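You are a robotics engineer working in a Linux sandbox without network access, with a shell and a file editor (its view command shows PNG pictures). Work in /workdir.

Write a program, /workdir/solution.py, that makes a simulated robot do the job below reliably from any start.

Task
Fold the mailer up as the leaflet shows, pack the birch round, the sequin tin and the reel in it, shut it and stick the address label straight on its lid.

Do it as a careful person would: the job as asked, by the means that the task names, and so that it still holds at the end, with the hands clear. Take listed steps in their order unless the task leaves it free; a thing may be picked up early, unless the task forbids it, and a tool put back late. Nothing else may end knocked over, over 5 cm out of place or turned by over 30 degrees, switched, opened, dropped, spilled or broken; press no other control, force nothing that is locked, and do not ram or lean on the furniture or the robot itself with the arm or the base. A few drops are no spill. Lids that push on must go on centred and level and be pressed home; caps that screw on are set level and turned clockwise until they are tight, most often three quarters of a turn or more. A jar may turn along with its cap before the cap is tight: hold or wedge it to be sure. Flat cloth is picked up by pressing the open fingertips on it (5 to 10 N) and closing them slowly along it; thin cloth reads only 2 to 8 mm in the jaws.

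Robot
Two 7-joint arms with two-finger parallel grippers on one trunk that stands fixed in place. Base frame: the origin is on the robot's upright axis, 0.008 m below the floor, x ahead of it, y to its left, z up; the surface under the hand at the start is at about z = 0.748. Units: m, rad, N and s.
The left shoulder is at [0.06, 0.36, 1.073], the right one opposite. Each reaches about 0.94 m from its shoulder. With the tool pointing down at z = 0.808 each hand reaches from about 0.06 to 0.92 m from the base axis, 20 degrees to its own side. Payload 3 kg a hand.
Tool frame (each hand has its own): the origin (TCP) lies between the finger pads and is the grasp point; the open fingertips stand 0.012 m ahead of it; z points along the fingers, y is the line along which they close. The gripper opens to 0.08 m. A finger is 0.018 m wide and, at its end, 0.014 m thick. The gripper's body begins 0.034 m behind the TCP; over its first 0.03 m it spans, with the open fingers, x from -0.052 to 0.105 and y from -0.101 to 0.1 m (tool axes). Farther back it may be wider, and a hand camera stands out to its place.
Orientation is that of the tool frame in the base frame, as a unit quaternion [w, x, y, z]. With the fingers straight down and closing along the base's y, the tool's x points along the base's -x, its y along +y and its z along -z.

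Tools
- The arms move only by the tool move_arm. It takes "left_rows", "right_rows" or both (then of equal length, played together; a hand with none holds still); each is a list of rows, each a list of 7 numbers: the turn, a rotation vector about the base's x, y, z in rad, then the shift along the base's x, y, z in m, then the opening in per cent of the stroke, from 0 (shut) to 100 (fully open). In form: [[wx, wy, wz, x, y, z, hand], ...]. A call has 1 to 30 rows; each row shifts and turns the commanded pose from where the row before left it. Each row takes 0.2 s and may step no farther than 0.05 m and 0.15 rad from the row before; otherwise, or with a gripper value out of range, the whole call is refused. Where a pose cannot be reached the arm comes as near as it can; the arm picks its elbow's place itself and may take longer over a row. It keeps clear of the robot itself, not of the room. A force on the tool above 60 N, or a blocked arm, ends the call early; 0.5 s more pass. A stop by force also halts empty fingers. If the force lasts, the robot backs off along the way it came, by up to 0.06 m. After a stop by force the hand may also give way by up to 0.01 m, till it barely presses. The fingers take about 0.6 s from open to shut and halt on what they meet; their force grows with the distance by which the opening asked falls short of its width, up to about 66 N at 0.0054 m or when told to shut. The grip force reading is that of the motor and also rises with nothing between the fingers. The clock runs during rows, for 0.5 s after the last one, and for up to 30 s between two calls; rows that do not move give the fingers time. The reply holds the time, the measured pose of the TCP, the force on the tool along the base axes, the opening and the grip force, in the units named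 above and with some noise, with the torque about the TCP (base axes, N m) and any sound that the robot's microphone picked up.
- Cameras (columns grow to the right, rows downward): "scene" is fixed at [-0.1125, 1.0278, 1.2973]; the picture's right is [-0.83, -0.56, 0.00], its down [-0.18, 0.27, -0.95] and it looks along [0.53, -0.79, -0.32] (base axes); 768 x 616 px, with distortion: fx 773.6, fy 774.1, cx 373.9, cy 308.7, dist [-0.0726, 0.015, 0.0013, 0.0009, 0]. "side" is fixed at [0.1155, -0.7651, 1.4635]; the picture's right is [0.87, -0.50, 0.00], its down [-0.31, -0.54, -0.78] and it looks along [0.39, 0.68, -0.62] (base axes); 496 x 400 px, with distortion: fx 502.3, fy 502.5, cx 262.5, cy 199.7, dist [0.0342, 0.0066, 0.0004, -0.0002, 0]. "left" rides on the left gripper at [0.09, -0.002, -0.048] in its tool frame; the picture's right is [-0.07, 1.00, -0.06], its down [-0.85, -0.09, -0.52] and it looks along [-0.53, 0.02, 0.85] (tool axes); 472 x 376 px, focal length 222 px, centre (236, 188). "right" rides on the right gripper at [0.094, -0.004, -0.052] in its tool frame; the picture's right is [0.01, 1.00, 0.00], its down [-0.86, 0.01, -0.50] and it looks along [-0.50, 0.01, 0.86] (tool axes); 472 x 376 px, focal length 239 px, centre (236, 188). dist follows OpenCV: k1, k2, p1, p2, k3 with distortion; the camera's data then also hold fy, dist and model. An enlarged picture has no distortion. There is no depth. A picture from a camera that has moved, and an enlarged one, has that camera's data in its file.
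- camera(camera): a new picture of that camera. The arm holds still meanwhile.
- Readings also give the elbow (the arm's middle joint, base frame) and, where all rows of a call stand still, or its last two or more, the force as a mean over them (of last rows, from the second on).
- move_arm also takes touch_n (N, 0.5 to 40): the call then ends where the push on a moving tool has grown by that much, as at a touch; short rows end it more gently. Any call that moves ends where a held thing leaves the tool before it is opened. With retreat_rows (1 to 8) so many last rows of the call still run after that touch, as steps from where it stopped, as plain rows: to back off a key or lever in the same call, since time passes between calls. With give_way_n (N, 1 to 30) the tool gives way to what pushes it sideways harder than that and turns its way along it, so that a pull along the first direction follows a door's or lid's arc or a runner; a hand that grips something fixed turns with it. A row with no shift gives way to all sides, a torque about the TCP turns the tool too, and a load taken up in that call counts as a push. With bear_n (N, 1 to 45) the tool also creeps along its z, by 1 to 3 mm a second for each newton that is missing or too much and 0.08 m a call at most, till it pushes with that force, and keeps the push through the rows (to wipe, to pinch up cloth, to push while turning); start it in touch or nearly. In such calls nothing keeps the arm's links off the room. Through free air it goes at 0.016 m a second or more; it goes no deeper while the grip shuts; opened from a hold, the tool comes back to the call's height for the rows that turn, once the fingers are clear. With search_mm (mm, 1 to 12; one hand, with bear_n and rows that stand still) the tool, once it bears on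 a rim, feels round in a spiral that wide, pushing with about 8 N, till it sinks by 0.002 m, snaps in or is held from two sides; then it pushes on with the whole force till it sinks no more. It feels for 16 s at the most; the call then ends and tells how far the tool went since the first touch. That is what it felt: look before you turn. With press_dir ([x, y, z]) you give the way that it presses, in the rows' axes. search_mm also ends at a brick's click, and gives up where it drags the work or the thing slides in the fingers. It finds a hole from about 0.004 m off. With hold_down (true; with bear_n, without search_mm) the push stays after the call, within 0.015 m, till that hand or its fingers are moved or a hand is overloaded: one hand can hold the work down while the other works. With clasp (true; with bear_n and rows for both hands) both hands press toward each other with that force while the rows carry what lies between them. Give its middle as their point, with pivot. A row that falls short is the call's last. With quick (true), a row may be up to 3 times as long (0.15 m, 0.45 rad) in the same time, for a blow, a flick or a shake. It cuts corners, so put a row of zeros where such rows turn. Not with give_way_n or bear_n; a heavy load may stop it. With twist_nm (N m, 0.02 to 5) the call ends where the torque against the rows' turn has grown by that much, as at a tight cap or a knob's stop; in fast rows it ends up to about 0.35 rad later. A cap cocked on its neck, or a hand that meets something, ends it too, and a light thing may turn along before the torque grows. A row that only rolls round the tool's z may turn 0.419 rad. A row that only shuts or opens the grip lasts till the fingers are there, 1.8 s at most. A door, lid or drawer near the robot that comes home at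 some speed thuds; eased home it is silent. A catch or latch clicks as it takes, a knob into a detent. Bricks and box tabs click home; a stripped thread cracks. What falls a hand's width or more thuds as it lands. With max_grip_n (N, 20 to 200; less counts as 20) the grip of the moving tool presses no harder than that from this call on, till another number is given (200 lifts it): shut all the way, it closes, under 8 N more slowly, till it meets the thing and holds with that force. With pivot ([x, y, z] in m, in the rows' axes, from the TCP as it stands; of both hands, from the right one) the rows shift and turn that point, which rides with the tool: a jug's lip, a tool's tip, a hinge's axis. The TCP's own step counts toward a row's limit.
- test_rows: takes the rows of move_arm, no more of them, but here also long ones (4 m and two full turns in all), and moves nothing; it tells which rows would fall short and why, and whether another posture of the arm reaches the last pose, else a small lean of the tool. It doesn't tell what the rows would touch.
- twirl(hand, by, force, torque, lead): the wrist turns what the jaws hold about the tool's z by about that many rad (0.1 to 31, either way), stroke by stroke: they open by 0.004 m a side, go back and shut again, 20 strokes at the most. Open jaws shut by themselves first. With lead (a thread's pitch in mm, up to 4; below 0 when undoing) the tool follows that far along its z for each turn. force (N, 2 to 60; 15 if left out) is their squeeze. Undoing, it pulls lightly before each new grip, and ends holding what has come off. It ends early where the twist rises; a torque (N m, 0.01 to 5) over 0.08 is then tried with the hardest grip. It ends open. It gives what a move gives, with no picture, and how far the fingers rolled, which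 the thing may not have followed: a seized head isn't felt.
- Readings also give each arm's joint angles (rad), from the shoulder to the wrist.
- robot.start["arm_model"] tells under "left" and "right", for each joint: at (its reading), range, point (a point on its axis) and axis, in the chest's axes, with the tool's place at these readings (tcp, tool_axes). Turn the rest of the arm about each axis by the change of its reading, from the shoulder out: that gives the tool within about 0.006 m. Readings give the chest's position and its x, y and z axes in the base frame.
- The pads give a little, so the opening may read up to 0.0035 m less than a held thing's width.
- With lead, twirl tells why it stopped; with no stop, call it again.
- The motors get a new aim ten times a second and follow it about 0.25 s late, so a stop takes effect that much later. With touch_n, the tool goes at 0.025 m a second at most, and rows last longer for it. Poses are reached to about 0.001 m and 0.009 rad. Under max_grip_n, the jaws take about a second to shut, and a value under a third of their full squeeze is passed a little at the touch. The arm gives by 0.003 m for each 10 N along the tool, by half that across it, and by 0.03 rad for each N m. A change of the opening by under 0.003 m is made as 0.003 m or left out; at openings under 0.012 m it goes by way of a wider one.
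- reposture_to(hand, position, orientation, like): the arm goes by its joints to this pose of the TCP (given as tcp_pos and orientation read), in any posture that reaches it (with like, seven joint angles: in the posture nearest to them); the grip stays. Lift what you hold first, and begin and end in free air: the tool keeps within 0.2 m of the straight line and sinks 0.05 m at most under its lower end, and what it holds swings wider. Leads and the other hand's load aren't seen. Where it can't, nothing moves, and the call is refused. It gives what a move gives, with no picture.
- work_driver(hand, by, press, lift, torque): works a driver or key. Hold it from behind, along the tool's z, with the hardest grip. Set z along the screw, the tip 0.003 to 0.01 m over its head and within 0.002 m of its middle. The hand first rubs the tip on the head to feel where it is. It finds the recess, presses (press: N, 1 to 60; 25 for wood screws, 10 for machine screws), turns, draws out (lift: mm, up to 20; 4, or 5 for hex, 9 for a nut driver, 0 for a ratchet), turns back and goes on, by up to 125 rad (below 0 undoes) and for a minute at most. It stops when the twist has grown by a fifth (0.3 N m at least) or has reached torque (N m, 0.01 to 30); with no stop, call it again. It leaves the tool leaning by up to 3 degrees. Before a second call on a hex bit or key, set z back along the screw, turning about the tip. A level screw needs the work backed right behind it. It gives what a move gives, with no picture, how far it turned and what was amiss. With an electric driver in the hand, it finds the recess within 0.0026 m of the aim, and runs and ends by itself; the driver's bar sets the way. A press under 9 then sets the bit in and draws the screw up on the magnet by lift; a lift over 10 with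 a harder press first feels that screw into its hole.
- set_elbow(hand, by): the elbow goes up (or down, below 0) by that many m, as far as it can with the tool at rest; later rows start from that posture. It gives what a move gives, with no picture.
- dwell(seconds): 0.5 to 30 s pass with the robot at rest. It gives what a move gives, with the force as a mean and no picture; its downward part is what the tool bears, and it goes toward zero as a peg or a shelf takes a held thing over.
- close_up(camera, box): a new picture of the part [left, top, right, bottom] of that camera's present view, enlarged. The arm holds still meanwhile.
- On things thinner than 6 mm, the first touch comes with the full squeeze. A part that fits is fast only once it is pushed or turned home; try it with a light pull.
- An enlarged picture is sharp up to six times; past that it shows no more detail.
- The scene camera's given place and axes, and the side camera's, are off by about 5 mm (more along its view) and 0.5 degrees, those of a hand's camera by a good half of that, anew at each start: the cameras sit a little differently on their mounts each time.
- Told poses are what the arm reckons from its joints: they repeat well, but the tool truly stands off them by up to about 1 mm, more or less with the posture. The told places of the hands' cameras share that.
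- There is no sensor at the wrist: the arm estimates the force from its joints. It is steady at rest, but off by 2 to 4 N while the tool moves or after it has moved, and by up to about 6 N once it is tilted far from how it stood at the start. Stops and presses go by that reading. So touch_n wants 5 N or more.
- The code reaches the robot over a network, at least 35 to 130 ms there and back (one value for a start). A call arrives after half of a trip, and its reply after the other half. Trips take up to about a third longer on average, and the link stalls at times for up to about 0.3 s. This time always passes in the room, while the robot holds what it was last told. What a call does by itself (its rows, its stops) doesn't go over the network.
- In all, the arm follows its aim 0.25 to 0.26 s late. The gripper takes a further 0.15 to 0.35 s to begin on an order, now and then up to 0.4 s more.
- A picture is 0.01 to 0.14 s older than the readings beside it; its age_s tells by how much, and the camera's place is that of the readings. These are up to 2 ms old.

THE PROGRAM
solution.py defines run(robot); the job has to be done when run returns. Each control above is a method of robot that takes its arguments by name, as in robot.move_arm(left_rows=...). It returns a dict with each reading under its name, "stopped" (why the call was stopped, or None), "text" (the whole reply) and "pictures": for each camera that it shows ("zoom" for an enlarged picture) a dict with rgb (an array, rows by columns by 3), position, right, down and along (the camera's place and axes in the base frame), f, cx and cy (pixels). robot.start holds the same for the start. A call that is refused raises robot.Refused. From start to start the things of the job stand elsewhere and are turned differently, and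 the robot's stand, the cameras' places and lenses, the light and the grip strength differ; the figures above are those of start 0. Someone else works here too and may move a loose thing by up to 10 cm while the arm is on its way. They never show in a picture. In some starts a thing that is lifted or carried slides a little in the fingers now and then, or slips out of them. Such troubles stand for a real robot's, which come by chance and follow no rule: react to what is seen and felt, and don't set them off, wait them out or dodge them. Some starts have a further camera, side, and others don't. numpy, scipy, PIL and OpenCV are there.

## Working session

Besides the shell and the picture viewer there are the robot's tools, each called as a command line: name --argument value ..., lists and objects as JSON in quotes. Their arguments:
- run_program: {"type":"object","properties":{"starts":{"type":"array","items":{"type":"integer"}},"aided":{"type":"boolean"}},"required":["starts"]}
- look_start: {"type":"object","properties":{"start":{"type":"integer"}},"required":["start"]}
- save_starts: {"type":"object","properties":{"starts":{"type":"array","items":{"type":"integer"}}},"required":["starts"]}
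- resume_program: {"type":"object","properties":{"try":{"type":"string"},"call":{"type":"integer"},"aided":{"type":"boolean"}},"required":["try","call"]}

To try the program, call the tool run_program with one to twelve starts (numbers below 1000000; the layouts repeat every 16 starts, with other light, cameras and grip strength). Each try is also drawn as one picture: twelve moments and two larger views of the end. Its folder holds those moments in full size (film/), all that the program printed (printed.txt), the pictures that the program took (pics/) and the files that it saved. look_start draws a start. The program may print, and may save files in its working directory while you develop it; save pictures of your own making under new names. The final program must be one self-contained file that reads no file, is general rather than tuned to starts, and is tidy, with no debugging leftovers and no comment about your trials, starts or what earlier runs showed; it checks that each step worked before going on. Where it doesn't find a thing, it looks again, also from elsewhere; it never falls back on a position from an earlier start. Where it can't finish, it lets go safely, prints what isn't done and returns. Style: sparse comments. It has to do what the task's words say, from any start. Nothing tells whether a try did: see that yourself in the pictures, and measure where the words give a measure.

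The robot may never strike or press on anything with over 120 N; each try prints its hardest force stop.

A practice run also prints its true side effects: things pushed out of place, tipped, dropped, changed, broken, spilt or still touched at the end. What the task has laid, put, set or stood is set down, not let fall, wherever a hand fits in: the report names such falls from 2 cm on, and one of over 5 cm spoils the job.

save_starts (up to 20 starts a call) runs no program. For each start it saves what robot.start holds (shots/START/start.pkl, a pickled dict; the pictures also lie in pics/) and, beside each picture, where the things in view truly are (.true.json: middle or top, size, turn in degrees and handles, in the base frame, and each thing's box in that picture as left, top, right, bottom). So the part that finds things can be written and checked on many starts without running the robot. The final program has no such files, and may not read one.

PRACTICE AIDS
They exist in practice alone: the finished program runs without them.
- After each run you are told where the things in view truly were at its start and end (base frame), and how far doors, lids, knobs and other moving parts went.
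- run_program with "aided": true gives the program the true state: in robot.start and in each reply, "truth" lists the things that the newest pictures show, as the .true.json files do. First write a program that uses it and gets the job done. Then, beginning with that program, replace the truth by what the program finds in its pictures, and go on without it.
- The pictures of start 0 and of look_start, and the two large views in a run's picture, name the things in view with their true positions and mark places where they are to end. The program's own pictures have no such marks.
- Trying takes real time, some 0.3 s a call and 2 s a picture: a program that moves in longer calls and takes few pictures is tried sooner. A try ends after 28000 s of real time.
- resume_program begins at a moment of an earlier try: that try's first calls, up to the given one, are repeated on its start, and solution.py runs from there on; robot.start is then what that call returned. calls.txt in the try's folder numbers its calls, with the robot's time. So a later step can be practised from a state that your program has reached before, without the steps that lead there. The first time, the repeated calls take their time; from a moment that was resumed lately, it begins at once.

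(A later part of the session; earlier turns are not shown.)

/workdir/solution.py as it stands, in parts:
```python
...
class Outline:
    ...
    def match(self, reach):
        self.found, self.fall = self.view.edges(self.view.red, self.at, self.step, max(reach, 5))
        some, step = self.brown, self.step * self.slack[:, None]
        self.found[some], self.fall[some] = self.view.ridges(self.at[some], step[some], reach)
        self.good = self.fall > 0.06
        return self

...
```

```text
truly, at the start (base frame, m): mailer middle [0.448, -0.058, 0.734], turned -92.0 degrees; birch round middle [0.649, 0.358, 0.749], turned -47.0 degrees; mailer inside top [0.452, -0.058, 0.736], turned -92.0 degrees; sequin tin middle [0.571, 0.342, 0.75], turned -124.0 degrees; reel middle [0.507, 0.307, 0.75], turned 167.0 degrees; address label middle [0.461, -0.363, 0.808], turned -97.0 degrees; mailer left inner wall middle [0.455, 0.15, 0.734], turned to 0.0 degrees (shut 90.0, open 0.0); goods board middle [0.588, 0.319, 0.737], turned 117.0 degrees; mailer left wall top middle [0.454, 0.113, 0.734], turned to 0.0 degrees (shut 90.0, open 0.0); mailer back wall middle [0.544, -0.061, 0.734], turned to -0.0 degrees (shut 90.0, open 0.0); mailer right back ear middle [0.538, -0.183, 0.734], turned to 0.0 degrees (shut 90.0, open 0.0); mailer lid middle [0.638, -0.064, 0.734], turned to -0.0 degrees (shut 90.0, open 0.0); mailer left outer wall middle [0.452, 0.075, 0.734], turned to 0.0 degrees (shut 90.0, open 0.0); mailer right lid wing middle [0.635, -0.177, 0.734], turned to 0.0 degrees (shut 90.0, open 0.0); mailer left front ear middle [0.357, 0.068, 0.734], turned to -0.0 degrees (shut 90.0, open 0.0); mailer right outer wall middle [0.443, -0.191, 0.734],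 turned to 0.0 degrees (shut 90.0, open 0.0)
truly, at the end (base frame, m): mailer middle [0.477, 0.004, 0.734], turned -90.0 degrees; birch round middle [0.457, 0.047, 0.744], turned -46.0 degrees; mailer inside top [0.481, 0.004, 0.736], turned -90.0 degrees; sequin tin middle [0.455, -0.041, 0.744], turned -123.0 degrees; reel middle [0.492, 0.001, 0.745], turned 168.0 degrees; address label middle [0.478, -0.017, 0.803], turned -90.0 degrees; label feeder middle [0.487, -0.367, 0.77], turned -97.0 degrees; goods board middle [0.588, 0.319, 0.737], turned 117.0 degrees; mailer left wall top middle [0.477, 0.099, 0.804], turned to 88.3 degrees (shut 90.0, open 0.0); mailer right wall top middle [0.478, -0.091, 0.804], turned to 88.0 degrees (shut 90.0, open 0.0); mailer left front ear middle [0.443, 0.099, 0.768], turned to 89.5 degrees (shut 90.0, open 0.0); mailer left outer wall middle [0.477, 0.103, 0.769], turned to 89.6 degrees (shut 90.0, open 0.0); mailer right front ear middle [0.444, -0.091, 0.768], turned to 89.5 degrees (shut 90.0, open 0.0); mailer left inner wall middle [0.477, 0.096, 0.77], turned to 91.1 degrees (shut 90.0, open 0.0); mailer left lid wing middle [0.478, 0.09, 0.775], turned to 92.4 degrees (shut 90.0, open 0.0); mailer right outer wall middle [0.478, -0.094, 0.769], turned to 89.6 degrees (shut 90.0, open 0.0)
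truly, parts that move: mailer left inner wall turns from 90 (shut) to 0 (open) degrees: 0 at the start, 0 to 135 on the way, 91.1 at the end; mailer left wall top turns from 90 (shut) to 0 (open) degrees: 0 at the start, -0.1 to 89.7 on the way, 88.3 at the end; mailer back wall turns from 90 (shut) to 0 (open) degrees: -0 at the start, -0 to 92.2 on the way, 91 at the end; mailer right back ear turns from 90 (shut) to 0 (open) degrees: 0 at the start, 0 to 144 on the way, 89.6 at the end; mailer lid turns from 90 (shut) to 0 (open) degrees: -0 at the start, -83.7 to 91.5 on the way, 91.2 at the end; mailer left outer wall turns from 90 (shut) to 0 (open) degrees: 0 at the start, 0 to 90.5 on the way, 89.6 at the end; mailer right lid wing turns from 90 (shut) to 0 (open) degrees: 0 at the start, 0 to 156.3 on the way, 92.8 at the end; mailer left front ear turns from 90 (shut) to 0 (open) degrees: -0 at the start, -59.7 to 146.2 on the way, 89.5 at the end

start 70005: the program ran to its end; ended at 1137 s after 513 calls; force stops 0; side effects: none; picture: runs/096_start70005/film.png
truly, at the start (base frame, m): mailer middle [0.522, 0.213, 0.751], turned -161.0 degrees; birch round middle [0.485, 0.455, 0.766], turned 70.0 degrees; mailer inside top [0.523, 0.209, 0.752], turned -161.0 degrees; sequin tin middle [0.566, 0.461, 0.766], turned 172.0 degrees; reel middle [0.631, 0.481, 0.766], turned 67.0 degrees; address label middle [0.646, -0.223, 0.824], turned -59.0 degrees; mailer right back ear middle [0.436, 0.084, 0.751], turned to 0.0 degrees (shut 90.0, open 0.0); mailer right lid wing middle [0.476, -0.004, 0.751], turned to 0.0 degrees (shut 90.0, open 0.0); mailer right wall top middle [0.36, 0.158, 0.751], turned to -0.0 degrees (shut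 90.0, open 0.0); mailer right outer wall middle [0.396, 0.17, 0.751], turned to -0.0 degrees (shut 90.0, open 0.0); mailer right inner wall middle [0.325, 0.146, 0.751], turned to -0.0 degrees (shut 90.0, open 0.0); mailer back wall middle [0.553, 0.122, 0.751], turned to -0.0 degrees (shut 90.0, open 0.0); mailer lid middle [0.583, 0.032, 0.751], turned to 0.0 degrees (shut 90.0, open 0.0); mailer right front ear middle [0.375, 0.263, 0.751], turned to -0.0 degrees (shut 90.0, open 0.0); mailer tuck flap middle [0.612, -0.054, 0.751], turned to -0.0 degrees (shut 90.0, open 0.0); mailer front wall middle [0.491, 0.303, 0.751], turned to 0.0 degrees (shut 90.0, open 0.0)
truly, at the end (base frame, m): mailer middle [0.53, 0.108, 0.751], turned -84.0 degrees; birch round middle [0.506, 0.149, 0.761], turned 70.0 degrees; mailer inside top [0.534, 0.108, 0.752], turned -84.0 degrees; sequin tin middle [0.514, 0.059, 0.76], turned 174.0 degrees; reel middle [0.545, 0.106, 0.76], turned 68.0 degrees; address label middle [0.532, 0.087, 0.819], turned -85.0 degrees; goods board middle [0.561, 0.479, 0.753], turned -79.0 degrees; mailer left wall top middle [0.52, 0.203, 0.82], turned to 88.1 degrees (shut 90.0, open 0.0); mailer right wall top middle [0.539, 0.013, 0.82], turned to 86.4 degrees (shut 90.0, open 0.0); mailer left front ear middle [0.486, 0.199, 0.784], turned to 89.5 degrees (shut 90.0, open 0.0); mailer right front ear middle [0.505, 0.01, 0.784], turned to 89.5 degrees (shut 90.0, open 0.0); mailer left outer wall middle [0.52, 0.206, 0.785], turned to 89.6 degrees (shut 90.0, open 0.0); label feeder middle [0.668, -0.21, 0.787], turned -59.0 degrees; mailer left inner wall middle [0.521, 0.199, 0.786], turned to 91.3 degrees (shut 90.0, open 0.0); mailer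 left lid wing middle [0.522, 0.193, 0.791], turned to 93.0 degrees (shut 90.0, open 0.0); mailer right outer wall middle [0.54, 0.01, 0.785], turned to 89.6 degrees (shut 90.0, open 0.0)
truly, parts that move: mailer right back ear turns from 90 (shut) to 0 (open) degrees: 0 at the start, 0 to 145.1 on the way, 89.6 at the end; mailer right lid wing turns from 90 (shut) to 0 (open) degrees: 0 at the start, 0 to 156.1 on the way, 92 at the end; mailer right wall top turns from 90 (shut) to 0 (open) degrees: -0 at the start, -0 to 86.7 on the way, 86.4 at the end; mailer right outer wall turns from 90 (shut) to 0 (open) degrees: -0 at the start, -0 to 90.5 on the way, 89.6 at the end; mailer right inner wall turns from 90 (shut) to 0 (open) degrees: -0 at the start, -0 to 136.1 on the way, 93 at the end; mailer back wall turns from 90 (shut) to 0 (open) degrees: -0 at the start, -0 to 91.8 on the way, 91 at the end; mailer lid turns from 90 (shut) to 0 (open) degrees: 0 at the start, -81.8 to 91.5 on the way, 91.2 at the end; mailer right front ear turns from 90 (shut) to 0 (open) degrees: -0 at the start, -15.8 to 146.7 on the way, 89.5 at the end

start 70006: the program ran to its end; ended at 1183 s after 513 calls; force stops 0; side effects: none; picture: runs/096_start70006/film.png
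truly, at the start (base frame, m): mailer middle [0.595, -0.121, 0.747], turned -104.0 degrees; birch round middle [0.786, 0.267, 0.763], turned -108.0 degrees; mailer inside top [0.599, -0.122, 0.749], turned -104.0 degrees; sequin tin middle [0.804, 0.346, 0.763], turned 124.0 degrees; reel middle [0.776, 0.152, 0.763], turned -89.0 degrees; address label middle [0.594, -0.47, 0.821], turned -65.0 degrees; mailer right back ear middle [0.657, -0.263, 0.747], turned to 0.0 degrees (shut 90.0, open 0.0); mailer right outer wall middle [0.563, -0.25, 0.747], turned to 0.0 degrees (shut 90.0, open 0.0); mailer back wall middle [0.688, -0.145, 0.747], turned to -0.0 degrees (shut 90.0, open 0.0); mailer right wall top middle [0.553, -0.287, 0.747], turned to 0.0 degrees (shut 90.0, open 0.0); mailer right inner wall middle [0.544, -0.323, 0.747], turned to 0.0 degrees (shut 90.0, open 0.0); mailer left inner wall middle [0.646, 0.08, 0.747], turned to 0.0 degrees (shut 90.0, open 0.0); mailer right lid wing middle [0.753, -0.278, 0.747], turned to 0.0 degrees (shut 90.0, open 0.0); mailer right front ear middle [0.473, -0.217, 0.747], turned to -0.0 degrees (shut 90.0, open 0.0); mailer lid middle [0.78, -0.168, 0.747], turned to -0.0 degrees (shut 90.0, open 0.0); mailer front wall middle [0.502, -0.098, 0.747], turned to 0.0 degrees (shut 90.0, open 0.0)
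truly, at the end (base frame, m): mailer middle [0.529, -0.027, 0.747], turned -99.0 degrees; birch round middle [0.515, 0.018, 0.757], turned -152.0 degrees; mailer inside top [0.533, -0.027, 0.749], turned -99.0 degrees; sequin tin middle [0.498, -0.069, 0.757], turned 115.0 degrees; reel middle [0.543, -0.032, 0.757], turned -98.0 degrees; address label middle [0.529, -0.048, 0.816], turned -99.0 degrees; label feeder middle [0.618, -0.459, 0.783], turned -65.0 degrees; mailer right wall top middle [0.514, -0.121, 0.816], turned to 89.6 degrees (shut 90.0, open 0.0); mailer left wall top middle [0.544, 0.067, 0.816], turned to 88.0 degrees (shut 90.0, open 0.0); mailer left front ear middle [0.51, 0.073, 0.781], turned to 89.5 degrees (shut 90.0, open 0.0); mailer right front ear middle [0.48, -0.115, 0.781], turned to 89.5 degrees (shut 90.0, open 0.0); mailer right outer wall middle [0.514, -0.124, 0.782], turned to 89.6 degrees (shut 90.0, open 0.0); mailer right inner wall middle [0.515, -0.117, 0.782], turned to 89.8 degrees (shut 90.0, open 0.0); mailer right lid wing middle [0.516, -0.112, 0.788], turned to 91.7 degrees (shut 90.0, open 0.0); mailer left outer wall middle [0.545, 0.071, 0.782], turned to 89.6 degrees (shut 90.0, open 0.0); mailer left inner wall middle [0.543, 0.064, 0.783], turned to 91.4 degrees (shut 90.0, open 0.0)
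truly, parts that move: mailer right back ear turns from 90 (shut) to 0 (open) degrees: 0 at the start, 0 to 143.8 on the way, 89.6 at the end; mailer right outer wall turns from 90 (shut) to 0 (open) degrees: 0 at the start, 0 to 90.5 on the way, 89.6 at the end; mailer back wall turns from 90 (shut) to 0 (open) degrees: -0 at the start, -0 to 92.1 on the way, 91 at the end; mailer right wall top turns from 90 (shut) to 0 (open) degrees: 0 at the start, -0.2 to 91.3 on the way, 89.6 at the end; mailer right inner wall turns from 90 (shut) to 0 (open) degrees: 0 at the start, 0 to 133.3 on the way, 89.8 at the end; mailer left inner wall turns from 90 (shut) to 0 (open) degrees: 0 at the start, 0 to 130.2 on the way, 91.4 at the end; mailer right lid wing turns from 90 (shut) to 0 (open) degrees: 0 at the start, 0 to 155.5 on the way, 91.7 at the end; mailer right front ear turns from 90 (shut) to 0 (open) degrees: -0 at the start, -53.7 to 145.2 on the way, 89.5 at the end
creasing the front ear: the arm cannot bend it far enough

start 70007: the program ran to its end; ended at 1246 s after 555 calls; force stops 1, the hardest at 60 N; side effects: none; picture: runs/096_start70007/film.png
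truly, at the start (base frame, m): mailer middle [0.497, -0.277, 0.736], turned -68.0 degrees; birch round middle [0.639, 0.214, 0.751], turned -86.0 degrees; mailer inside top [0.501, -0.276, 0.737], turned -68.0 degrees; sequin tin middle [0.464, 0.173, 0.752], turned -58.0 degrees; reel middle [0.557, 0.194, 0.752], turned 77.0 degrees; address label middle [0.413, -0.544, 0.81], turned -115.0 degrees; mailer front wall middle [0.408, -0.312, 0.736], turned to 0.0 degrees (shut 90.0, open 0.0); mailer right front ear middle [0.454, -0.426, 0.736], turned to -0.0 degrees (shut 90.0, open 0.0); goods board middle [0.572, 0.185, 0.739], turned 100.0 degrees; mailer right outer wall middle [0.546, -0.401, 0.736], turned to 0.0 degrees (shut 90.0, open 0.0); mailer back wall middle [0.586, -0.242, 0.736], turned to -0.0 degrees (shut 90.0, open 0.0); mailer right wall top middle [0.56, -0.436, 0.736], turned to 0.0 degrees (shut 90.0, open 0.0); mailer left front ear middle [0.364, -0.198, 0.736], turned to -0.0 degrees (shut 90.0, open 0.0); mailer left outer wall middle [0.448, -0.153, 0.736], turned to 0.0 degrees (shut 90.0, open 0.0); mailer right back ear middle [0.63, -0.356, 0.736], turned to 0.0 degrees (shut 90.0, open 0.0); mailer right inner wall middle [0.573, -0.471, 0.736], turned to 0.0 degrees (shut 90.0, open 0.0)
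truly, at the end (base frame, m): mailer middle [0.477, -0.007, 0.736], turned -90.0 degrees; birch round middle [0.458, 0.037, 0.745], turned -120.0 degrees; mailer inside top [0.481, -0.007, 0.737], turned -90.0 degrees; sequin tin middle [0.457, -0.055, 0.745], turned -91.0 degrees; reel middle [0.491, -0.011, 0.746], turned 43.0 degrees; address label middle [0.48, -0.027, 0.805], turned -90.0 degrees; label feeder middle [0.437, -0.555, 0.772], turned -115.0 degrees; mailer left wall top middle [0.477, 0.088, 0.805], turned to 87.7 degrees (shut 90.0, open 0.0); mailer right wall top middle [0.478, -0.102, 0.805], turned to 89.2 degrees (shut 90.0, open 0.0); mailer left front ear middle [0.443, 0.088, 0.769], turned to 89.5 degrees (shut 90.0, open 0.0); mailer left outer wall middle [0.477, 0.091, 0.771], turned to 89.6 degrees (shut 90.0, open 0.0); mailer right front ear middle [0.444, -0.103, 0.769], turned to 89.5 degrees (shut 90.0, open 0.0); goods board middle [0.572, 0.185, 0.739], turned 100.0 degrees; mailer right outer wall middle [0.478, -0.106, 0.771], turned to 89.6 degrees (shut 90.0, open 0.0); mailer left inner wall middle [0.477, 0.084, 0.771], turned to 91.7 degrees (shut 90.0, open 0.0); mailer left lid wing middle [0.478, 0.079, 0.777], turned to 92.4 degrees (shut 90.0, open 0.0)
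truly, parts that move: mailer front wall turns from 90 (shut) to 0 (open) degrees: 0 at the start, 0 to 152.5 on the way, 89.4 at the end; mailer right front ear turns from 90 (shut) to 0 (open) degrees: -0 at the start, -49.9 to 145.2 on the way, 89.5 at the end; mailer right outer wall turns from 90 (shut) to 0 (open) degrees: 0 at the start, 0 to 90.5 on the way, 89.6 at the end; mailer back wall turns from 90 (shut) to 0 (open) degrees: -0 at the start, -0 to 92.2 on the way, 91 at the end; mailer right wall top turns from 90 (shut) to 0 (open) degrees: 0 at the start, -0.1 to 90.4 on the way, 89.2 at the end; mailer left front ear turns from 90 (shut) to 0 (open) degrees: -0 at the start, -49.9 to 145.2 on the way, 89.5 at the end; mailer left outer wall turns from 90 (shut) to 0 (open) degrees: 0 at the start, -0.2 to 90.5 on the way, 89.6 at the end; mailer right back ear turns from 90 (shut) to 0 (open) degrees: 0 at the start, 0 to 143.7 on the way, 89.6 at the end
folding the front wall: the card's edge was not felt where it was seen
folding the front wall: stopped in row 12 (right hand): the force on the tool passed its limit at 60 N (the readings are from after the stop); the commanded pose is now the measured one

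start 900002: the program ran to its end; ended at 1111 s after 480 calls; force stops 0; side effects: none; picture: runs/096_start900002/film.png
truly, at the start (base frame, m): mailer middle [0.483, -0.074, 0.75], turned -136.0 degrees; birch round middle [0.478, 0.324, 0.765], turned 5.0 degrees; mailer inside top [0.485, -0.077, 0.751], turned -136.0 degrees; sequin tin middle [0.575, 0.279, 0.765], turned -75.0 degrees; reel middle [0.651, 0.294, 0.766], turned 84.0 degrees; address label middle [0.453, -0.46, 0.823], turned -82.0 degrees; mailer back wall middle [0.55, -0.143, 0.75], turned to -0.0 degrees (shut 90.0, open 0.0); mailer lid middle [0.616, -0.21, 0.75], turned to 0.0 degrees (shut 90.0, open 0.0); mailer right lid wing middle [0.535, -0.29, 0.75], turned to 0.0 degrees (shut 90.0, open 0.0); mailer right back ear middle [0.461, -0.227, 0.75], turned to 0.0 degrees (shut 90.0, open 0.0); mailer tuck flap middle [0.679, -0.275, 0.75], turned to -0.0 degrees (shut 90.0, open 0.0); goods board middle [0.567, 0.285, 0.753], turned -101.0 degrees; mailer right outer wall middle [0.387, -0.167, 0.75], turned to 0.0 degrees (shut 90.0, open 0.0); mailer left lid wing middle [0.697, -0.132, 0.75], turned to 0.0 degrees (shut 90.0, open 0.0); mailer left back ear middle [0.636, -0.056, 0.75], turned to 0.0 degrees (shut 90.0, open 0.0); mailer right wall top middle [0.36, -0.193, 0.75], turned to 0.0 degrees (shut 90.0, open 0.0)
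truly, at the end (base frame, m): mailer middle [0.462, 0.005, 0.75], turned -94.0 degrees; birch round middle [0.446, 0.049, 0.759], turned 5.0 degrees; mailer inside top [0.466, 0.005, 0.751], turned -94.0 degrees; sequin tin middle [0.434, -0.04, 0.759], turned -73.0 degrees; reel middle [0.476, 0.001, 0.76], turned 86.0 degrees; address label middle [0.463, -0.017, 0.818], turned -95.0 degrees; label feeder middle [0.479, -0.457, 0.786], turned -82.0 degrees; goods board middle [0.567, 0.285, 0.753], turned -101.0 degrees; mailer left wall top middle [0.469, 0.1, 0.819], turned to 88.3 degrees (shut 90.0, open 0.0); mailer right wall top middle [0.455, -0.09, 0.819], turned to 87.8 degrees (shut 90.0, open 0.0); mailer left front ear middle [0.434, 0.103, 0.783], turned to 89.5 degrees (shut 90.0, open 0.0); mailer left outer wall middle [0.469, 0.104, 0.785], turned to 89.6 degrees (shut 90.0, open 0.0); mailer right outer wall middle [0.455, -0.093, 0.785], turned to 89.6 degrees (shut 90.0, open 0.0); mailer right front ear middle [0.421, -0.087, 0.783], turned to 89.5 degrees (shut 90.0, open 0.0); mailer left inner wall middle [0.468, 0.097, 0.785], turned to 91.1 degrees (shut 90.0, open 0.0); mailer left lid wing middle [0.469, 0.091, 0.791], turned to 92.5 degrees (shut 90.0, open 0.0)
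truly, parts that move: mailer back wall turns from 90 (shut) to 0 (open) degrees: -0 at the start, -0 to 92 on the way, 91 at the end; mailer lid turns from 90 (shut) to 0 (open) degrees: 0 at the start, -82 to 91.5 on the way, 91.2 at the end; mailer right lid wing turns from 90 (shut) to 0 (open) degrees: 0 at the start, 0 to 156.8 on the way, 92.8 at the end; mailer right back ear turns from 90 (shut) to 0 (open) degrees: 0 at the start, 0 to 144.7 on the way, 89.6 at the end; mailer tuck flap turns from 90 (shut) to 0 (open) degrees: -0 at the start, -0 to 111 on the way, 88.4 at the end; mailer right outer wall turns from 90 (shut) to 0 (open) degrees: 0 at the start, 0 to 90.5 on the way, 89.6 at the end; mailer left lid wing turns from 90 (shut) to 0 (open) degrees: 0 at the start, 0 to 156.5 on the way, 92.5 at the end; mailer left back ear turns from 90 (shut) to 0 (open) degrees: 0 at the start, 0 to 144.4 on the way, 89.6 at the end

start 900013: the program ran to its end; ended at 1148 s after 514 calls; force stops 0; side effects: none; picture: runs/096_start900013/film.png
truly, at the start (base frame, m): mailer middle [0.444, -0.164, 0.748], turned -110.0 degrees; birch round middle [0.414, 0.293, 0.764], turned 20.0 degrees; mailer inside top [0.448, -0.166, 0.75], turned -110.0 degrees; sequin tin middle [0.458, 0.251, 0.764], turned 109.0 degrees; reel middle [0.532, 0.202, 0.764], turned 78.0 degrees; address label middle [0.479, -0.455, 0.822], turned -86.0 degrees; mailer back wall middle [0.534, -0.198, 0.748], turned to -0.0 degrees (shut 90.0, open 0.0); mailer right back ear middle [0.49, -0.312, 0.748], turned to 0.0 degrees (shut 90.0, open 0.0); mailer right outer wall middle [0.398, -0.289, 0.748], turned to 0.0 degrees (shut 90.0, open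 0.0); mailer left back ear middle [0.576, -0.083, 0.748], turned to 0.0 degrees (shut 90.0, open 0.0); mailer front wall middle [0.355, -0.131, 0.748], turned to 0.0 degrees (shut 90.0, open 0.0); mailer lid middle [0.623, -0.231, 0.748], turned to -0.0 degrees (shut 90.0, open 0.0); mailer left outer wall middle [0.491, -0.04, 0.748], turned to 0.0 degrees (shut 90.0, open 0.0); mailer right wall top middle [0.385, -0.324, 0.748], turned to 0.0 degrees (shut 90.0, open 0.0); mailer right lid wing middle [0.584, -0.337, 0.748], turned to 0.0 degrees (shut 90.0, open 0.0); mailer right front ear middle [0.313, -0.246, 0.748], turned to -0.0 degrees (shut 90.0, open 0.0)
truly, at the end (base frame, m): mailer middle [0.468, 0.001, 0.748], turned -89.0 degrees; birch round middle [0.447, 0.043, 0.758], turned 31.0 degrees; mailer inside top [0.472, 0.001, 0.75], turned -89.0 degrees; sequin tin middle [0.444, -0.045, 0.758], turned 115.0 degrees; reel middle [0.483, -0.002, 0.758], turned 83.0 degrees; address label middle [0.469, -0.02, 0.817], turned -89.0 degrees; label feeder middle [0.504, -0.453, 0.784], turned -86.0 degrees; goods board middle [0.478, 0.263, 0.751], turned 57.0 degrees; mailer left wall top middle [0.467, 0.097, 0.817], turned to 87.9 degrees (shut 90.0, open 0.0); mailer right wall top middle [0.468, -0.094, 0.817], turned to 89.8 degrees (shut 90.0, open 0.0); mailer left front ear middle [0.432, 0.096, 0.782], turned to 89.5 degrees (shut 90.0, open 0.0); mailer left outer wall middle [0.466, 0.1, 0.783], turned to 89.6 degrees (shut 90.0, open 0.0); mailer right front ear middle [0.434, -0.094, 0.782], turned to 89.5 degrees (shut 90.0, open 0.0); mailer right outer wall middle [0.469, -0.097, 0.783], turned to 89.6 degrees (shut 90.0, open 0.0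); mailer left inner wall middle [0.467, 0.093, 0.784], turned to 91.5 degrees (shut 90.0, open 0.0); mailer left lid wing middle [0.467, 0.087, 0.789], turned to 92.5 degrees (shut 90.0, open 0.0)
truly, parts that move: mailer back wall turns from 90 (shut) to 0 (open) degrees: -0 at the start, -0.1 to 92.2 on the way, 91.1 at the end; mailer right back ear turns from 90 (shut) to 0 (open) degrees: 0 at the start, 0 to 144 on the way, 89.6 at the end; mailer right outer wall turns from 90 (shut) to 0 (open) degrees: 0 at the start, 0 to 90.5 on the way, 89.6 at the end; mailer left back ear turns from 90 (shut) to 0 (open) degrees: 0 at the start, 0 to 144 on the way, 89.6 at the end; mailer front wall turns from 90 (shut) to 0 (open) degrees: 0 at the start, 0 to 151.8 on the way, 89.2 at the end; mailer lid turns from 90 (shut) to 0 (open) degrees: -0 at the start, -82.9 to 91.5 on the way, 91.1 at the end; mailer left outer wall turns from 90 (shut) to 0 (open) degrees: 0 at the start, 0 to 90.5 on the way, 89.6 at the end; mailer right wall top turns from 90 (shut) to 0 (open) degrees: 0 at the start, 0 to 90.8 on the way, 89.8 at the end
```

```bash
cd /workdir; md5sum solution.py; ls runs/096_start70007/pics | head -50 | tr '\n' ' '; cat > /tmp/t3.py <<'E'
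import glob,cv2,numpy as np,os,re
T=[]
for r in sorted(glob.glob('runs/096_*')):
    fs=sorted(glob.glob(r+'/pics/*.png')+glob.glob(r+'/pics/*.jpg'),key=lambda f:int(re.match(r'\d+',os.path.basename(f))[0]))
    im=cv2.resize(cv2.imread(fs[-1]),(472,376)); cv2.putText(im,r.split('start')[1],(5,24),0,0.8,(0,255,255),2); T.append(im)
cv2.imwrite('v/ends096.png',np.vstack([np.hstack(T[i:i+4]) for i in range(0,12,4)]))
E
python3 /tmp/t3.py; sed -n 34,75p runs/096_start70007/calls.txt | tr '\n' ';'
```

```text
7b543932ed2c88005180ea87dfe39bba  solution.py
000_left.json 000_left.png 000_right.json 000_right.png 000_scene.json 000_scene.png 000_side.json 000_side.png 002_left.json 002_left.png 004_right.json 004_right.png 008_left.json 008_left.png 011_left.json 011_left.png 013_left.json 013_left.png 018_right.json 018_right.png 021_right.json 021_right.png 023_right.json 023_right.png 026_right.json 026_right.png 028_right.json 028_right.png 032_left.json 032_left.png 034_left.json 034_left.png 039_right.json 039_right.png 046_left.json 046_left.png 069_left.json 069_left.png 073_right.json 073_right.png 076_right.json 076_right.png 083_left.json 083_left.png 104_left.json 104_left.png 107_right.json 107_right.png 110_right.json 110_right.png 34 62.5 s move_arm;35 64.6 s move_arm;36 68.1 s move_arm;37 68.2 s camera;38 69.3 s move_arm;39 71.4 s move_arm;40 74.8 s move_arm;41 76.8 s move_arm;42 77.9 s dwell;43 80.6 s move_arm;44 82.8 s move_arm;45 84.3 s move_arm;46 85.4 s dwell;47 87.3 s move_arm;48 89.7 s move_arm;49 90.8 s dwell;50 91.8 s dwell;51 95.3 s move_arm;52 101.1 s move_arm;53 103.2 s move_arm;54 103.3 s camera;55 105.5 s move_arm;56 107.8 s move_arm;57 107.8 s camera;58 116.1 s move_arm;59 116.1 s camera;60 117.2 s move_arm;61 119.0 s move_arm;62 121.2 s move_arm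;63 123.4 s move_arm;64 126.2 s move_arm;65 126.2 s camera;66 127.8 s move_arm;67 129.7 s move_arm;68 133.1 s move_arm;69 135.1 s move_arm;70 137.9 s move_arm;71 139.0 s dwell;72 141.3 s move_arm;73 143.5 s move_arm;74 144.5 s dwell;75 146.5 s move_arm;
```

View /workdir/v/ends096.png

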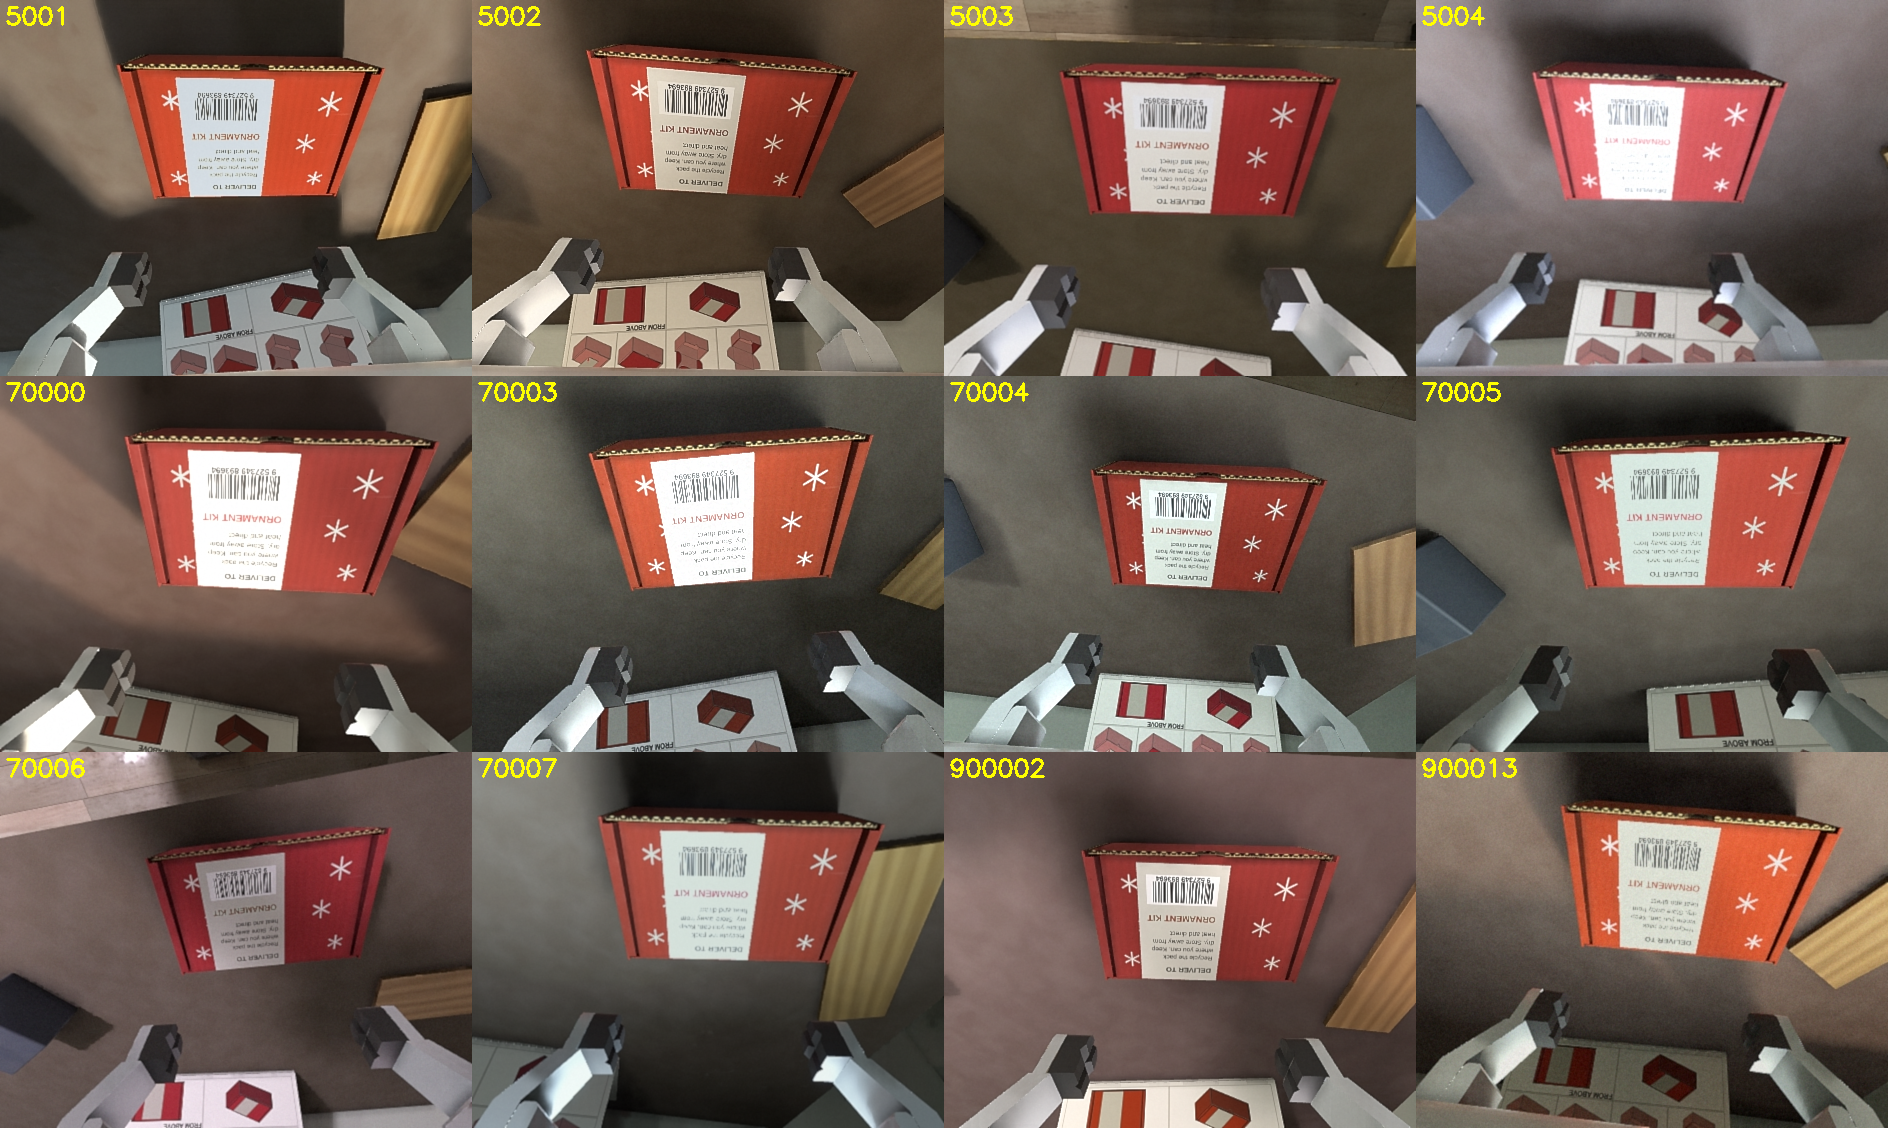

